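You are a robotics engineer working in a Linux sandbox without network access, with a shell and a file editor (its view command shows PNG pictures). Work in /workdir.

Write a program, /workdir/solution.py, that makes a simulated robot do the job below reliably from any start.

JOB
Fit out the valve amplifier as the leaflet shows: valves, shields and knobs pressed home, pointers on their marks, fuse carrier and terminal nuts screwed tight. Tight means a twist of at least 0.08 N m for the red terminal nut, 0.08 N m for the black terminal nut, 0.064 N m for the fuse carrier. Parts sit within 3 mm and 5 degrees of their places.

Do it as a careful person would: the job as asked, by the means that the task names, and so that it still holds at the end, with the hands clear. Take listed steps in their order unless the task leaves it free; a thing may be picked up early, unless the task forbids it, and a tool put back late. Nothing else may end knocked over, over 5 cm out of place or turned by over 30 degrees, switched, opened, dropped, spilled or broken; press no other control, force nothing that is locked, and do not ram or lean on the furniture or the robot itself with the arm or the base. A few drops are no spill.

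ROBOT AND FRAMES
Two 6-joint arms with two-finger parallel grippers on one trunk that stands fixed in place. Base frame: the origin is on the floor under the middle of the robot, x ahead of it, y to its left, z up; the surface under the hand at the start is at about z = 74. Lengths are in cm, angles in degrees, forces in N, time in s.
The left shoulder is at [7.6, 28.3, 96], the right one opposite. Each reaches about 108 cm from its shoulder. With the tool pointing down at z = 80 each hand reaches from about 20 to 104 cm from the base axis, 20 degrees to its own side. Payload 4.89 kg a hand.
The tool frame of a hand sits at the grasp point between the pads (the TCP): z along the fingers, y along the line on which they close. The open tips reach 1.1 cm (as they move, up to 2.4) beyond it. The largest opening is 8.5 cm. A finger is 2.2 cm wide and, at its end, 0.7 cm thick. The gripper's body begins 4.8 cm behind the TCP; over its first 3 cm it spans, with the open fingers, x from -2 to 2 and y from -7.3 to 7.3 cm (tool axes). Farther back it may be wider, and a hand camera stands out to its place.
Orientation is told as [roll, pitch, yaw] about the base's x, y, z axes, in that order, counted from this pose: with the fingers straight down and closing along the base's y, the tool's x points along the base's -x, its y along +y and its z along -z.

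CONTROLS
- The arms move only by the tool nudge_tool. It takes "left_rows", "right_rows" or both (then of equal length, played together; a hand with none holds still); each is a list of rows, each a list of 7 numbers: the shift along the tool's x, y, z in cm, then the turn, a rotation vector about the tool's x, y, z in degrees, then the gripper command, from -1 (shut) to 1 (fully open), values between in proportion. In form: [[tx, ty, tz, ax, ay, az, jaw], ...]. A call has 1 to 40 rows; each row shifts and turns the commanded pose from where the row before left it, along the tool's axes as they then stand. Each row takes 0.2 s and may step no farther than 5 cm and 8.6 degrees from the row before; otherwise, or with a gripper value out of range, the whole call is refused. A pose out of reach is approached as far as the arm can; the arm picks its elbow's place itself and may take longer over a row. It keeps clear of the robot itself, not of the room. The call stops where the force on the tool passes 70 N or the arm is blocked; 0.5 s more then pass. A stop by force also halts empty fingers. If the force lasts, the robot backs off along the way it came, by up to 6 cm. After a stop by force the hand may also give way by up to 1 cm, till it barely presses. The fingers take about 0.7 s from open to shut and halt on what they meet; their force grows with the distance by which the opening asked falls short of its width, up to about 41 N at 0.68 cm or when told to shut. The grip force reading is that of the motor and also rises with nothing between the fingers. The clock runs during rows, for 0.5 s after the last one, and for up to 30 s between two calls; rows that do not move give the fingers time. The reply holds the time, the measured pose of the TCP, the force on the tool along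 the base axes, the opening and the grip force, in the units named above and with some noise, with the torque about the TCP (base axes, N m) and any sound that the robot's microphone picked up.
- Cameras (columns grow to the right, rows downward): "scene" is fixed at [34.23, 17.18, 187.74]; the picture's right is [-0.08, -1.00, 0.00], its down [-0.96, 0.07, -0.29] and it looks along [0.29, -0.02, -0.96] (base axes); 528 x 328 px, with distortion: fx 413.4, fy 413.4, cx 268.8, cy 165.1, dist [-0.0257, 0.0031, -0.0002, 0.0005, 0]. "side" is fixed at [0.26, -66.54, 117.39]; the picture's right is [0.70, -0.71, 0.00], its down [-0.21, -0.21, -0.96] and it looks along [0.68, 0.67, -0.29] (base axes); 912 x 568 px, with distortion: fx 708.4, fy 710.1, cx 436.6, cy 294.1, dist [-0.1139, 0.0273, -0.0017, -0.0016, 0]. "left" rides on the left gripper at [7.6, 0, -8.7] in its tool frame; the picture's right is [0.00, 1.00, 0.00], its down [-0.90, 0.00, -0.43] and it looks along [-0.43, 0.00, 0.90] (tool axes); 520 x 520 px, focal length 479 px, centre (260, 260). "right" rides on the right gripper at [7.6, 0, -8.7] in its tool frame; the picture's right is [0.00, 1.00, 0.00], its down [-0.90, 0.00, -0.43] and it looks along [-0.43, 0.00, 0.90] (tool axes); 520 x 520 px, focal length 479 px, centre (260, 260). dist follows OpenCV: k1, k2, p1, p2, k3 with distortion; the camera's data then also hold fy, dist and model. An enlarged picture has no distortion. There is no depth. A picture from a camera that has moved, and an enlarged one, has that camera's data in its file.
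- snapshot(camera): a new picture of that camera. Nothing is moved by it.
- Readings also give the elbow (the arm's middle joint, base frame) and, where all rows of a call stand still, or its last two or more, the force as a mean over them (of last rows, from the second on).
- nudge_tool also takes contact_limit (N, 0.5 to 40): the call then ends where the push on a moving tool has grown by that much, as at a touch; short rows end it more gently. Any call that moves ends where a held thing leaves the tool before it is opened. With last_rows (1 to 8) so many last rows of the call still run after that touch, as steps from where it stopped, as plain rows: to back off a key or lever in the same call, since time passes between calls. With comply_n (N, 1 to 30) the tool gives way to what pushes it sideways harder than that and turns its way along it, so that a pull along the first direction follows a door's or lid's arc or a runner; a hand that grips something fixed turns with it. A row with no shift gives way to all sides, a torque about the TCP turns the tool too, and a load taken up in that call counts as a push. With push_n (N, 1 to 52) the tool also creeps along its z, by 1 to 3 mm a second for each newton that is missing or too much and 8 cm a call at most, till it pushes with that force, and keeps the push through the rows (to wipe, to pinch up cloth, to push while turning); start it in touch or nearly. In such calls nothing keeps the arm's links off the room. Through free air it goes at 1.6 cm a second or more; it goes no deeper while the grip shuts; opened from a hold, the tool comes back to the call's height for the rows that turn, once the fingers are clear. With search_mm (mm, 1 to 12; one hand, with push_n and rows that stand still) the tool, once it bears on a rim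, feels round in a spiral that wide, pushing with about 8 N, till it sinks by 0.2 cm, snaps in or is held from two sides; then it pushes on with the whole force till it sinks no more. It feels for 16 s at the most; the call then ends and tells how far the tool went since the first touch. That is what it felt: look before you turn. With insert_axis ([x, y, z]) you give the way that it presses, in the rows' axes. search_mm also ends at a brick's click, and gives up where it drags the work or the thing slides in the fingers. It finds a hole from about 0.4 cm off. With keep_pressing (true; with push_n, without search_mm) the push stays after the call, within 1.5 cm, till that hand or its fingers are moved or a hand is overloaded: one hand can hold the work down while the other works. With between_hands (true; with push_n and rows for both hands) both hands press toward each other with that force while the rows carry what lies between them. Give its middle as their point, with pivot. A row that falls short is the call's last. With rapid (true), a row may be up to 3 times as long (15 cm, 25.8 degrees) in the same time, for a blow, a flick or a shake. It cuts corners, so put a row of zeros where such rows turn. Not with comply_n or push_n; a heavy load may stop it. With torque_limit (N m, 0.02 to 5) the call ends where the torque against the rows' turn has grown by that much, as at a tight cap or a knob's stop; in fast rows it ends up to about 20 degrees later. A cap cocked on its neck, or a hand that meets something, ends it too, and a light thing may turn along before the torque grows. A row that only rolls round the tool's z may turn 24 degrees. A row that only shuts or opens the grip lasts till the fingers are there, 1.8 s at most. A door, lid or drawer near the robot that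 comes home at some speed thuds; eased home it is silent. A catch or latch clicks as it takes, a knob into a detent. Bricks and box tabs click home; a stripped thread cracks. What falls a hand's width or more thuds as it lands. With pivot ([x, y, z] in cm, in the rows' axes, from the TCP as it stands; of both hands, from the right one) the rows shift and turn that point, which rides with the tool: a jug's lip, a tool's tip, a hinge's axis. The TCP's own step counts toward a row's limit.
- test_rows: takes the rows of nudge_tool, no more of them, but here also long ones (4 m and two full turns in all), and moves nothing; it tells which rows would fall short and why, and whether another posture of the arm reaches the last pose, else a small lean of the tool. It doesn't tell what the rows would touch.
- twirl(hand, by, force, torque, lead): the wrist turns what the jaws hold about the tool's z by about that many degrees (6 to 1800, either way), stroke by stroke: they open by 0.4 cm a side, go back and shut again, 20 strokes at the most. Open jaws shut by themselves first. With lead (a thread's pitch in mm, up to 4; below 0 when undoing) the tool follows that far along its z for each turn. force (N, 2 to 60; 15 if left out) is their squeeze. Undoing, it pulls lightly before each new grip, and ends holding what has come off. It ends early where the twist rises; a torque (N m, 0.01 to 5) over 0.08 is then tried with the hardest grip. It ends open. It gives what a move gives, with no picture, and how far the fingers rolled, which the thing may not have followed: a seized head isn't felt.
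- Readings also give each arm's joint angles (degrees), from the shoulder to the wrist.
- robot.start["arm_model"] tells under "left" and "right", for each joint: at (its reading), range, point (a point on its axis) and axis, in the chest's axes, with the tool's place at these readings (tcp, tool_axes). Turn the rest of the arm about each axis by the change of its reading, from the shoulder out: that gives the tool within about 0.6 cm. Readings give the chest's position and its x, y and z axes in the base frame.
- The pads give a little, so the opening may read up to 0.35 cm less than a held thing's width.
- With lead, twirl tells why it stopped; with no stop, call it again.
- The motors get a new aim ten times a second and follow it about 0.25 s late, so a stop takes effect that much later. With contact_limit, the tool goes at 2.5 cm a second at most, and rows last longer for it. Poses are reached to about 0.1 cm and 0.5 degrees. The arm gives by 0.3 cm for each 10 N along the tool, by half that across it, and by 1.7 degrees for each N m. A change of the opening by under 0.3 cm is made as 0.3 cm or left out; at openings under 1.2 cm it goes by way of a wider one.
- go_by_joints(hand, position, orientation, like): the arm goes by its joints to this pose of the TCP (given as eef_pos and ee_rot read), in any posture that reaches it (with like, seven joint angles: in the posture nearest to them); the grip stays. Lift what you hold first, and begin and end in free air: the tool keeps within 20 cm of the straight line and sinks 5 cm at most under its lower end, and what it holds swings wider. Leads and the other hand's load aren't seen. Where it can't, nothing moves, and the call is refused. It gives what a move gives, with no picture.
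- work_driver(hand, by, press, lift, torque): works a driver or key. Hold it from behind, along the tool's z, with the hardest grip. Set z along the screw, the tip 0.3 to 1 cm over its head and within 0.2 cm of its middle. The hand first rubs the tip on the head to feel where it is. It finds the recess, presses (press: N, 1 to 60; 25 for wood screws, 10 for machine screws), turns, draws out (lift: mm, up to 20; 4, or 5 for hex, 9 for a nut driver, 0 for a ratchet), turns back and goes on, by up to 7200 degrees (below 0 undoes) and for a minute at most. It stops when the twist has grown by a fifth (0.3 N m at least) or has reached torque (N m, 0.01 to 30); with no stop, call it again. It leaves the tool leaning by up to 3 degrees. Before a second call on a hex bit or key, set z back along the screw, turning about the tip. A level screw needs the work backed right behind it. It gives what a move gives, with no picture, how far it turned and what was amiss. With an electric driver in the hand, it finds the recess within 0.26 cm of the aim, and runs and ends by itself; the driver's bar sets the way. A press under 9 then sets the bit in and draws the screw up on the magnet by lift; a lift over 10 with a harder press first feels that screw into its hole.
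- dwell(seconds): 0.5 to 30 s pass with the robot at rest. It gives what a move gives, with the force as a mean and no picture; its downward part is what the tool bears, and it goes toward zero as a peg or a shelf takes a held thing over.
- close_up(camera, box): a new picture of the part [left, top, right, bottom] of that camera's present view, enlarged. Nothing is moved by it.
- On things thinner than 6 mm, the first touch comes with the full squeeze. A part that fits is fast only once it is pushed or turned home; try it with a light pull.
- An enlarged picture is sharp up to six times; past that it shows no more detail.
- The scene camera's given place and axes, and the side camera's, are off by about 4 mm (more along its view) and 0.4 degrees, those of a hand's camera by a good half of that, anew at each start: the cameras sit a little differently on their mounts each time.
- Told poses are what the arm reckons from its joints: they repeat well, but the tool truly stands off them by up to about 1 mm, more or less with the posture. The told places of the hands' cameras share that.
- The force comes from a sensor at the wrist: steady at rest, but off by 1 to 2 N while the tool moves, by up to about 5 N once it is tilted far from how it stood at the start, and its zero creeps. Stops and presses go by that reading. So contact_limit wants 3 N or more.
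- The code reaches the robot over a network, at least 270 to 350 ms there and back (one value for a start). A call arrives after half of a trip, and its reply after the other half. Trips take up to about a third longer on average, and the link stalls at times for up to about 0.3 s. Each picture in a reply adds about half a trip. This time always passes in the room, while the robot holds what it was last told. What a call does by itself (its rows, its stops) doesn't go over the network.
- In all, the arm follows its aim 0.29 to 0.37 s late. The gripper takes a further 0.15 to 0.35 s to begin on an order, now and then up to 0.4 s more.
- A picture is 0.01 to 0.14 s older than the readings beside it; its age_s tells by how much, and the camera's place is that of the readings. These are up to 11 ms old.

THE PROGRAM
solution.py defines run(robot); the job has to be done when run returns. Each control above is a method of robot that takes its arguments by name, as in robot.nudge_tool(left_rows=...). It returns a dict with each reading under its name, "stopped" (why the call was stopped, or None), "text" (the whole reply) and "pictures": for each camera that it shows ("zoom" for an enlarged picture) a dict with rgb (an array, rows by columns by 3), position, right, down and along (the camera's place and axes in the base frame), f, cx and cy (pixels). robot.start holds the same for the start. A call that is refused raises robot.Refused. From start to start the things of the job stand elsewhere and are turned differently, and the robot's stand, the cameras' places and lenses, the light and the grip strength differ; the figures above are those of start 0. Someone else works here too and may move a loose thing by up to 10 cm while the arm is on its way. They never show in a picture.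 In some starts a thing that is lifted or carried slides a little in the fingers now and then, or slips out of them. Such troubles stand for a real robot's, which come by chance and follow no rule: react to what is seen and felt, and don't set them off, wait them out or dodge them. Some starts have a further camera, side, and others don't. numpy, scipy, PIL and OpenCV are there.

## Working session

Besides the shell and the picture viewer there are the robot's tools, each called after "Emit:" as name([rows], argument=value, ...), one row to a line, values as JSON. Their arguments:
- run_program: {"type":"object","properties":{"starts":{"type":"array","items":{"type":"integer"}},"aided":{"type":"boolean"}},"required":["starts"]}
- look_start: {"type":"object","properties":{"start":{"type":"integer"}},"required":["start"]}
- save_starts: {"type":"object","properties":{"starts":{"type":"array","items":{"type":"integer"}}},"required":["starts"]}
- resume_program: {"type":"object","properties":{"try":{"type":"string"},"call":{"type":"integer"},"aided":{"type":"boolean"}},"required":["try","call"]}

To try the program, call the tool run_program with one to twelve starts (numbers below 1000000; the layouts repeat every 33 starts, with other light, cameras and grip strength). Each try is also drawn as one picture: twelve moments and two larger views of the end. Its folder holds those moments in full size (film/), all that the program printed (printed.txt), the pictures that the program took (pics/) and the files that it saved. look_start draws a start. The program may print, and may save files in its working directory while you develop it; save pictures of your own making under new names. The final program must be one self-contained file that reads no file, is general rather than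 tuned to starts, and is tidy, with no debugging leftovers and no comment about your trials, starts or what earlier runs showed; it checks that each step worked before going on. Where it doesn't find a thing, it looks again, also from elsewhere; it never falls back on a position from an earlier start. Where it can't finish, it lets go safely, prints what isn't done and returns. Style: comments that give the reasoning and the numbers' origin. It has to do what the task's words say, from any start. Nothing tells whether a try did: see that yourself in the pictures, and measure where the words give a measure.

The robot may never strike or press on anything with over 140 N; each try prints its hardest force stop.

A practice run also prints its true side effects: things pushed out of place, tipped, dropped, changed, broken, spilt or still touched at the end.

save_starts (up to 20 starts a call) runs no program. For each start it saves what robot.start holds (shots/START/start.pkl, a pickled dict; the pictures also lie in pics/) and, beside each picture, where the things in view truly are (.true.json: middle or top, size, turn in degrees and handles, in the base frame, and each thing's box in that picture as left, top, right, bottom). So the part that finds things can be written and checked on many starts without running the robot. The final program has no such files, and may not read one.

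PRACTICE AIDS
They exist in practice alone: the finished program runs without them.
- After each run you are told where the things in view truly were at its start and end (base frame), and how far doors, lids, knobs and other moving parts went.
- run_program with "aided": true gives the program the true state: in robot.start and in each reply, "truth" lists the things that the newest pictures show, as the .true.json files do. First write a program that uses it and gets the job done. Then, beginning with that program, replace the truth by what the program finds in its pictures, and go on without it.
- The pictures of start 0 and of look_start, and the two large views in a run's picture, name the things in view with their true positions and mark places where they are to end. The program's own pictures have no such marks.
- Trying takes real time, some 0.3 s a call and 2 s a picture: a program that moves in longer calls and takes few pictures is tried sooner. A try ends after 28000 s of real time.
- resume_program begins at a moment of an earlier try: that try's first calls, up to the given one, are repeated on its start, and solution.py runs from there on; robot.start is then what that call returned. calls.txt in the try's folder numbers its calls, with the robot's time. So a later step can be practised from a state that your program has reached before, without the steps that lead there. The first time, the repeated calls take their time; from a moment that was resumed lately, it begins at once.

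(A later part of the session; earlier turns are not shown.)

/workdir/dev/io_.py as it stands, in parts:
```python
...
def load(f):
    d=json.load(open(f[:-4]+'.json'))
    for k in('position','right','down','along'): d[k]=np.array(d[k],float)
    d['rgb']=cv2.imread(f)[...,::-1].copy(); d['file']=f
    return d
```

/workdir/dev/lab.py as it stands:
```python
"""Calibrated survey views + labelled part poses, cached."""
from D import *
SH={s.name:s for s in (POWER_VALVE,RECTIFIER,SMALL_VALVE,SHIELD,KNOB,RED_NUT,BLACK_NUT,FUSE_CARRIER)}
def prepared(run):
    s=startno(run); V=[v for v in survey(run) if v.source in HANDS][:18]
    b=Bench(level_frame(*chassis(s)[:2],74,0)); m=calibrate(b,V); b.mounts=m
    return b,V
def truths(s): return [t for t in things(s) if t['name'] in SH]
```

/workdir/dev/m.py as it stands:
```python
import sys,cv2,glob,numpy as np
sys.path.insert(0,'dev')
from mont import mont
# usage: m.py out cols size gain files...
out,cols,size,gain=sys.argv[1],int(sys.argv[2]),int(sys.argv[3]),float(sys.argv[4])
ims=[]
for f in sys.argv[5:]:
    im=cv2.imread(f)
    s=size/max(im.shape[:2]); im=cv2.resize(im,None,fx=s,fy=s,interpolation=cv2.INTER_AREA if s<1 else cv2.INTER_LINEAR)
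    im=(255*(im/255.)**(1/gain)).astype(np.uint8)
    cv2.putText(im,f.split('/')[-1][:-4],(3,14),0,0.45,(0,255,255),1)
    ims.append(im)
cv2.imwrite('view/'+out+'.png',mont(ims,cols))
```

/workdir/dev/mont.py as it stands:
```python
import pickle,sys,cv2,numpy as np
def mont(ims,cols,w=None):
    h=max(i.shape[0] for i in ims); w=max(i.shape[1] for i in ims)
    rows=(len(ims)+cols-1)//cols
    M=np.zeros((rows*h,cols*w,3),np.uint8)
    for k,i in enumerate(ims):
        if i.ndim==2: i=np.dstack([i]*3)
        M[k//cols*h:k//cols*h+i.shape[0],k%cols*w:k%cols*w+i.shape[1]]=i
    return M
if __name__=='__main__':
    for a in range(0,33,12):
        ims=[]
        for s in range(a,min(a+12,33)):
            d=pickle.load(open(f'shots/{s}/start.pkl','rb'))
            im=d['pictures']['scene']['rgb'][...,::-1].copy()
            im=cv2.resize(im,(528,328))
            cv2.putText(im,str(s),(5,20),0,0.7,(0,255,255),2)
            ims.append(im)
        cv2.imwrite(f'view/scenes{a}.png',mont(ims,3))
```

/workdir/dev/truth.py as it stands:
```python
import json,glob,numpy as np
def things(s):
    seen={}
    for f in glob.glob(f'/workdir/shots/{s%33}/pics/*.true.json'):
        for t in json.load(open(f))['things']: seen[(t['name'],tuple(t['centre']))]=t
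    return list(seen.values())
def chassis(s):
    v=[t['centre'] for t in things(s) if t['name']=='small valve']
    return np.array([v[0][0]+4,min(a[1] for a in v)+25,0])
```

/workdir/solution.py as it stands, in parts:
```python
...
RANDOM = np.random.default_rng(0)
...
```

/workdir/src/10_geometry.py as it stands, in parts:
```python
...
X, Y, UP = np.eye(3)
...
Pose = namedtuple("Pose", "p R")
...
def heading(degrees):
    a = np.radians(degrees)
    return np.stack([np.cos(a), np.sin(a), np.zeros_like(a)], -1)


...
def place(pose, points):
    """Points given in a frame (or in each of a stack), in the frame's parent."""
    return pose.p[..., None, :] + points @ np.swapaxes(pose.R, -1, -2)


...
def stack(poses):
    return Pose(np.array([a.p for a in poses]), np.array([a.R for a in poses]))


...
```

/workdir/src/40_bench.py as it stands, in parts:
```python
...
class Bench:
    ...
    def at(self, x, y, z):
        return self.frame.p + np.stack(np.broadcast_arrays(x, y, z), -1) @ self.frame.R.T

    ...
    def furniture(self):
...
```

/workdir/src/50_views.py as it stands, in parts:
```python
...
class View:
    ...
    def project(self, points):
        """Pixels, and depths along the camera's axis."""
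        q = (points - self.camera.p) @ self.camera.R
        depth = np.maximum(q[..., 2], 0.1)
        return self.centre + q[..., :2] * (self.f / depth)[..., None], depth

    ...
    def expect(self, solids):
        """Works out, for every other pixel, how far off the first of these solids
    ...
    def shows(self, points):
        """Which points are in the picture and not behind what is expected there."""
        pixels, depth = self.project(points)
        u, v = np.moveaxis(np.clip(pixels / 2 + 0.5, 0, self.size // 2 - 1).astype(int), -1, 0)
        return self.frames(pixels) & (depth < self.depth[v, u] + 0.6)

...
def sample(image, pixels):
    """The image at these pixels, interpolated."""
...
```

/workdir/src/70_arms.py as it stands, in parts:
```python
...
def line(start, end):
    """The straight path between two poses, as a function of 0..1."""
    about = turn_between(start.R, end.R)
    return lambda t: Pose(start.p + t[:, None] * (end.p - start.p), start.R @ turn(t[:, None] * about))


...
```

View /workdir/view/a.png

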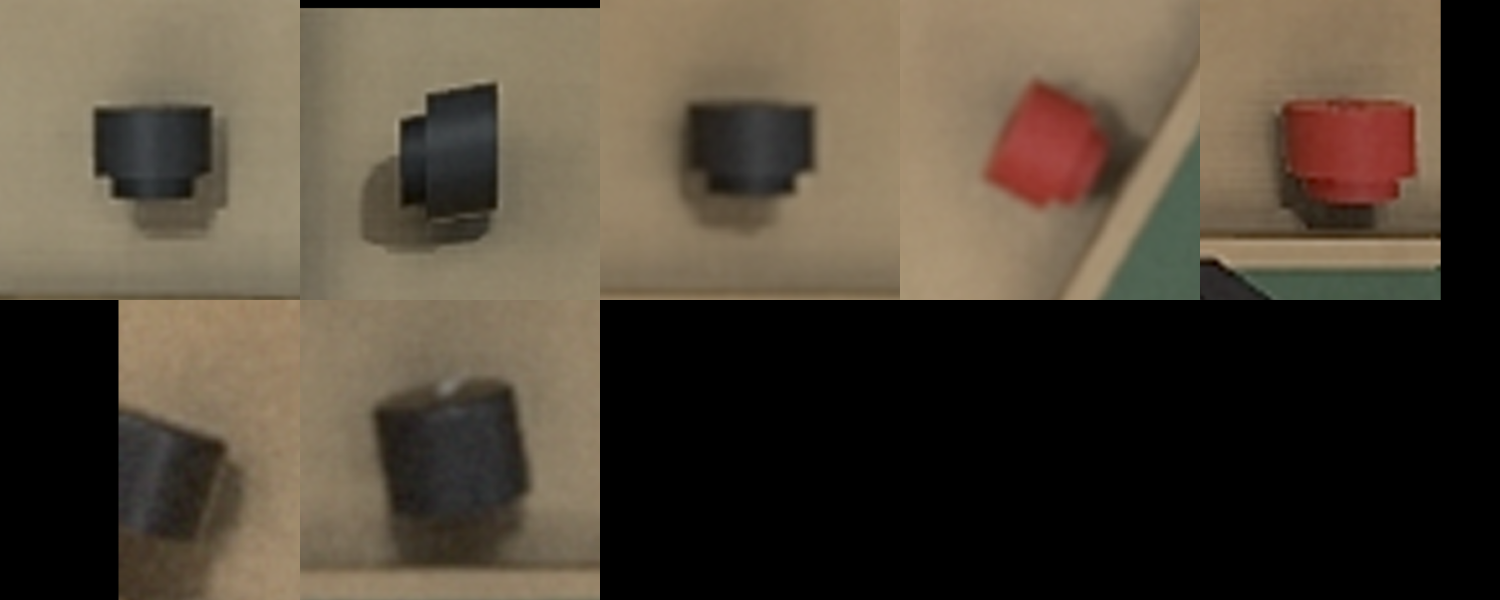

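```bash
cd /workdir && cat > dev/c1.py <<'E'
from lab import *
L=pickle.load(open('dev/labels.pkl','rb'))
out={}; refs=[]
PTS={'power valve':[('base',1.6,3.0,.9),('anode',4.6,7.3,.3)],'rectifier valve':[('brown',1.6,2.9,.9),('anode',4.6,8,.3)],'small valve':[('sanode',1.6,3.6,.25)],
 'valve shield':[('steel',.6,5.6,1.)],'pointer knob':[('knob',.4,1.4,.8)],'red terminal nut':[('red',.5,1.2,.7)],'black terminal nut':[('bnut',.5,1.2,.7)],'fuse carrier':[('cap',2.3,3.1,.5),('fuse',.6,1.6,.05)]}
for s in range(12):
    b,V=prepared(f'runs/008_start{s}'); b.leaflet=Pose(b.at(14.5,0,0),b.frame.R)
    for k,v in enumerate(V):
        v.expect(b.furniture()); c=v.colour[::2,::2]
        med={g:np.median(c[v.ground==i],0) for i,g in enumerate(GROUNDS) if g and (v.ground==i).sum()>1500}
        refs.append((s,k,med))
        for g,i in(('wood',1),('mat',2),('deck',3)):
            px=c[v.ground==i]
            if len(px)>1500: out.setdefault(g,[]).append((s,k,px[RANDOM.integers(len(px),size=60)]))
        for name,(p,R),sc,n in L[s]:
            if sc<.35: continue
            for m,s0,s1,r in PTS[name]:
                a=RANDOM.uniform(0,360,20); P=place(Pose(p,R),heading(a)*r*np.sqrt(RANDOM.random((20,1)))+RANDOM.uniform(s0,s1,(20,1))*UP)
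                ok=v.shows(P)
                if ok.any(): out.setdefault(m,[]).append((s,k,sample(v.colour,v.project(P[ok])[0])))
pickle.dump((out,refs),open('dev/col.pkl','wb'))
def lab_(c): return np.stack([c.mean(-1),c[...,0]-c[...,2],c[...,1]-(c[...,0]+c[...,2])/2],-1)
for s in range(12):
    for h in(0,1):
        row=''
        for g in('wood','mat','deck'):
            m=np.array([lab_(r[2][g]) for r in refs if r[0]==s and r[1]//9==h and g in r[2]])
            row+=f' {g} {m.mean(0)} {m.std(0)}'
        print(s,h,row)
E
python dev/c1.py; python -c "import matplotlib" 
```

```text
0 0  wood [4.6  0.47 0.04] [0.13 0.03 0.01] mat [4.05 0.02 0.19] [0.09 0.01 0.01] deck [4.66 0.23 0.02] [0.15 0.01 0.  ]
0 1  wood [4.64 0.55 0.05] [0.11 0.02 0.01] mat [4.08 0.07 0.2 ] [0.09 0.01 0.01] deck [4.79 0.28 0.02] [0.05 0.01 0.  ]
1 0  wood [4.65 0.43 0.06] [0.21 0.02 0.01] mat [ 4.11 -0.03  0.2 ] [0.09 0.02 0.02] deck [4.68 0.18 0.03] [0.12 0.02 0.  ]
1 1  wood [4.68 0.49 0.06] [0.09 0.02 0.  ] mat [4.11 0.01 0.21] [0.07 0.01 0.  ] deck [4.73 0.23 0.03] [0.14 0.02 0.  ]
2 0  wood [4.99 0.39 0.05] [0.07 0.01 0.  ] mat [ 4.38 -0.07  0.19] [0.11 0.02 0.01] deck [5.04 0.14 0.02] [0.19 0.04 0.  ]
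2 1  wood [4.77 0.44 0.05] [0.06 0.04 0.01] mat [ 4.2  -0.07  0.2 ] [0.11 0.01 0.  ] deck [4.91 0.15 0.02] [0.12 0.02 0.  ]
3 0  wood [4.58 0.5  0.05] [0.23 0.02 0.01] mat [4.07 0.04 0.2 ] [0.1  0.01 0.01] deck [4.71 0.25 0.03] [0.16 0.01 0.  ]
3 1  wood [4.58 0.47 0.06] [0.12 0.02 0.01] mat [ 4.01 -0.02  0.21] [0.08 0.01 0.01] deck [4.75 0.2  0.04] [0.07 0.01 0.  ]
4 0  wood [4.58 0.34 0.07] [0.23 0.02 0.01] mat [ 4.1  -0.12  0.22] [0.09 0.01 0.01] deck [4.72 0.08 0.05] [0.15 0.01 0.  ]
4 1  wood [4.7  0.45 0.06] [0.08 0.03 0.01] mat [ 4.14 -0.04  0.21] [0.1  0.01 0.  ] deck [4.82 0.18 0.04] [0.07 0.01 0.  ]
5 0  wood [4.75 0.45 0.05] [0.1  0.02 0.01] mat [4.17 0.01 0.2 ] [0.07 0.   0.  ] deck [4.72 0.22 0.03] [0.14 0.02 0.  ]
5 1  wood [4.63 0.43 0.06] [0.06 0.04 0.01] mat [ 4.13 -0.06  0.21] [0.06 0.01 0.  ] deck [4.8  0.16 0.04] [0.11 0.01 0.  ]
6 0  wood [4.64 0.52 0.06] [0.08 0.02 0.  ] mat [4.01 0.06 0.2 ] [0.09 0.02 0.01] deck [4.64 0.27 0.03] [0.17 0.01 0.  ]
6 1  wood [4.74 0.54 0.06] [0.08 0.07 0.01] mat [4.18 0.08 0.21] [0.11 0.02 0.  ] deck [4.89 0.29 0.03] [0.06 0.02 0.  ]
7 0  wood [4.54 0.5  0.05] [0.18 0.03 0.  ] mat [3.97 0.06 0.19] [0.07 0.02 0.01] deck [4.58 0.26 0.02] [0.13 0.01 0.  ]
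7 1  wood [4.7  0.47 0.05] [0.05 0.03 0.01] mat [ 4.1  -0.01  0.2 ] [0.11 0.01 0.01] deck [4.81 0.21 0.03] [0.11 0.01 0.  ]
8 0  wood [4.64 0.51 0.06] [0.06 0.02 0.01] mat [4.03 0.05 0.2 ] [0.08 0.01 0.01] deck [4.63 0.25 0.03] [0.16 0.01 0.  ]
8 1  wood [4.73 0.63 0.07] [0.09 0.06 0.03] mat [4.11 0.14 0.21] [0.15 0.02 0.  ] deck [4.86 0.35 0.04] [0.07 0.01 0.  ]
9 0  wood [4.71 0.43 0.08] [0.05 0.01 0.  ] mat [ 4.09 -0.03  0.22] [0.08 0.02 0.01] deck [4.74 0.18 0.05] [0.16 0.01 0.  ]
9 1  wood [4.6  0.46 0.1 ] [0.08 0.05 0.02] mat [ 3.98 -0.04  0.24] [0.1  0.02 0.01] deck [4.75 0.18 0.07] [0.05 0.01 0.  ]
10 0  wood [4.81 0.32 0.05] [0.09 0.02 0.01] mat [ 4.24 -0.15  0.19] [0.1  0.01 0.01] deck [4.85 0.06 0.02] [0.15 0.01 0.  ]
10 1  wood [4.61 0.36 0.05] [0.12 0.03 0.01] mat [ 4.07 -0.14  0.19] [0.12 0.01 0.01] deck [4.81 0.07 0.02] [0.07 0.   0.  ]
11 0  wood [4.87 0.37 0.08] [0.05 0.02 0.01] mat [ 4.21 -0.08  0.21] [0.11 0.02 0.03] deck [4.85 0.13 0.05] [0.14 0.03 0.  ]
11 1  wood [4.85 0.59 0.11] [0.07 0.04 0.01] mat [4.3  0.09 0.25] [0.08 0.01 0.  ] deck [4.99 0.3  0.08] [0.13 0.03 0.  ]Traceback (most recent call last):
  File "<string>", line 1, in <module>
    import matplotlib
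ModuleNotFoundError: No module named 'matplotlib'
```

```bash
cd /workdir && cat > dev/c2.py <<'E'
import pickle,numpy as np,cv2
np.set_printoptions(precision=2,suppress=True,linewidth=200)
out,refs=pickle.load(open('dev/col.pkl','rb'))
def lab_(c): return np.stack([c.mean(-1),c[...,0]-c[...,2],c[...,1]-(c[...,0]+c[...,2])/2],-1)
off={'wood':[0,.245,.03],'mat':[-.57,-.225,.175],'deck':[.08,0,0]}
ref={}
for s in range(12):
    for h in(0,1):
        ref[s,h]=np.median([lab_(c)-off[g] for r in refs if r[0]==s and r[1]//9==h for g,c in r[2].items()],0)-[0,.2,0]
ims=[]
for m,items in out.items():
    P=np.vstack([lab_(px)-ref[s,k//9] for s,k,px in items])
    print(f'{m:7}',len(P),*[np.percentile(P[:,i],[3,16,50,84,97]) for i in range(3)])
    im=np.full((400,200,3),255,np.uint8)
    for l,a,b in P[np.random.permutation(len(P))[:1500]]:
        cv2.circle(im,(int(60+a*130),int(100-b*250)),1,(0,0,0),-1); cv2.circle(im,(int(60+a*130),int(260-l*70)),1,(160,0,0),-1)
    cv2.line(im,(60,0),(60,400),(0,0,255)); cv2.line(im,(0,100),(200,100),(0,0,255)); cv2.line(im,(0,260),(200,260),(0,0,255)); cv2.putText(im,m,(3,14),0,.5,(0,100,0)); im[:,-1]=0; ims.append(im)
while len(ims)%7: ims.append(ims[0]*0)
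cv2.imwrite('view/a.png',np.vstack([np.hstack(ims[i:i+7]) for i in range(0,len(ims),7)]))
E
python dev/c2.py
```

```text
wood    9840 [-1.15 -0.39 -0.01  0.11  0.2 ] [-0.13  0.4   0.44  0.48  0.81] [-0.    0.02  0.03  0.04  0.27]
mat     12960 [-1.25 -0.82 -0.59 -0.46 -0.35] [-0.06 -0.04 -0.02  0.01  0.19] [-0.02  0.15  0.17  0.19  0.2 ]
steel   1769 [-0.53 -0.19  0.14  0.49  0.76] [-0.17 -0.01  0.04  0.13  0.33] [-0.05 -0.04 -0.03 -0.02  0.02]
knob    2252 [-1.55 -1.08 -0.91 -0.52  0.32] [-0.03 -0.    0.03  0.06  0.12] [-0.06 -0.05 -0.04 -0.02  0.02]
red     925 [-1.63 -1.   -0.48 -0.37 -0.23] [0.72 0.94 1.06 1.2  1.44] [-0.64 -0.5  -0.46 -0.42 -0.35]
bnut    700 [-2.12 -1.43 -0.93 -0.78 -0.6 ] [-0.03 -0.01  0.01  0.03  0.08] [-0.06 -0.05 -0.03 -0.02  0.03]
deck    8100 [-1.19 -0.31  0.08  0.23  0.32] [0.11 0.16 0.19 0.21 0.61] [-0.12 -0.01  0.    0.01  0.01]
anode   4112 [-1.39 -0.99 -0.71 -0.49 -0.12] [-0.09 -0.03  0.02  0.2   0.44] [-0.05 -0.04 -0.03 -0.    0.04]
brown   853 [-1.33 -0.84 -0.59 -0.43 -0.29] [0.14 0.46 0.7  0.81 0.99] [-0.2  -0.19 -0.18 -0.11  0.02]
base    3108 [-1.68 -1.26 -0.98 -0.57 -0.25] [-0.05  0.01  0.04  0.15  0.37] [-0.06 -0.05 -0.04 -0.01  0.03]
sanode  1754 [-1.25 -1.08 -0.72 -0.4  -0.24] [-0.09  0.11  0.31  0.52  0.81] [-0.04  0.    0.05  0.1   0.15]
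cap     844 [-0.95 -0.47 -0.31 -0.2  -0.13] [-0.09 -0.03 -0.01  0.02  0.07] [-0.05 -0.04 -0.03 -0.03 -0.  ]
fuse    826 [-0.33  0.08  0.24  0.36  0.43] [0.01 0.05 0.09 0.11 0.15] [-0.02 -0.02 -0.01 -0.01  0.  ]
```

```bash
cd /workdir && python - <<'E'
import sys; sys.path.insert(0,'dev')
from truth import *
import collections
names=collections.Counter()
for s in range(33):
    c=chassis(s)
    for t in things(s):
        names[t['name']]+=1
        if ('shirt' in t['name'] or 'duster' in t['name']) and s<8: print(s,t['name'],np.round(np.array(t['centre'])-c,1),t['size'],t['foot_top_z'])
print(names)
import cv2
print(cv2.remap(np.zeros((10,10,7),np.float32),np.zeros((2,2,2),np.float32),None,cv2.INTER_LINEAR).shape)
E
python dev/m.py a 3 600 1.3 runs/008_start4/pics/014_left.png runs/008_start4/pics/038_right.png $(ls runs/008_start4/pics/*scene.png | tail -1)
```

```text
Traceback (most recent call last):
  File "<stdin>", line 9, in <module>
KeyError: 'size'
```

```bash
cd /workdir && python - <<'E'
import sys; sys.path.insert(0,'dev')
from truth import *
import collections
names=collections.Counter()
for s in range(33):
    c=chassis(s)
    for t in things(s):
        names[t['name']]+=1
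        if ('shirt' in t['name'] or 'duster' in t['name']) and s<3: print(s,np.round(np.array(t['centre'])-c,1),t)
print(names)
import cv2
print(cv2.remap(np.zeros((10,10,7),np.float32),np.zeros((2,2,2),np.float32),None,cv2.INTER_LINEAR).shape)
E
```

```text
0 [-9.1 56.  77.5] {'name': 'teal recital t-shirt', 'centre': [63.9, 59.0, 77.5], 'corners': [[74.2, 52.7, 74.7], [67.8, 67.5, 75.0], [53.1, 65.8, 74.4], [61.0, 49.1, 74.3]], 'top_z': 86.7, 'own_corners': [[55.8, 59.5, 74.2], [63.4, 61.3, 74.1], [65.5, 49.1, 74.1], [57.9, 66.3, 74.3]], 'lies_open': 0.17, 'neck': [73.1, 53.7, 74.2], 'box': [420, 177, 520, 349]}
1 [-9.1 56.  77.5] {'name': 'teal recital t-shirt', 'centre': [73.9, 64.0, 77.5], 'corners': [[84.2, 57.7, 74.7], [77.8, 72.5, 75.0], [63.1, 70.8, 74.4], [71.1, 54.0, 74.6]], 'top_z': 86.7, 'own_corners': [[65.8, 64.5, 74.2], [73.4, 66.3, 74.1], [75.5, 54.1, 74.1], [67.9, 71.3, 74.3]], 'lies_open': 0.17, 'neck': [83.1, 58.7, 74.2], 'box': [463, 271, 520, 387]}
2 [ -5.3 -52.2  75.6] {'name': 'duster', 'centre': [77.7, -64.2, 75.6], 'corners': [[85.8, -69.4, 74.1], [90.3, -56.3, 74.0], [68.1, -61.2, 76.1], [64.7, -69.0, 75.8]], 'top_z': 78.8, 'own_corners': [[90.3, -56.3, 74.0], [81.9, -62.3, 74.1], [71.4, -70.9, 74.1], [83.9, -67.9, 75.8]], 'lies_open': 0.27}
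Counter({'power valve': 132, 'pointer knob': 99, 'small valve': 66, 'valve shield': 66, 'rectifier valve': 33, 'red terminal nut': 33, 'black terminal nut': 33, 'fuse carrier': 33, 'teal recital t-shirt': 11, 'amplifier chassis': 10, 'duster': 9, 'green work board': 1})
(2, 2, 7)
```

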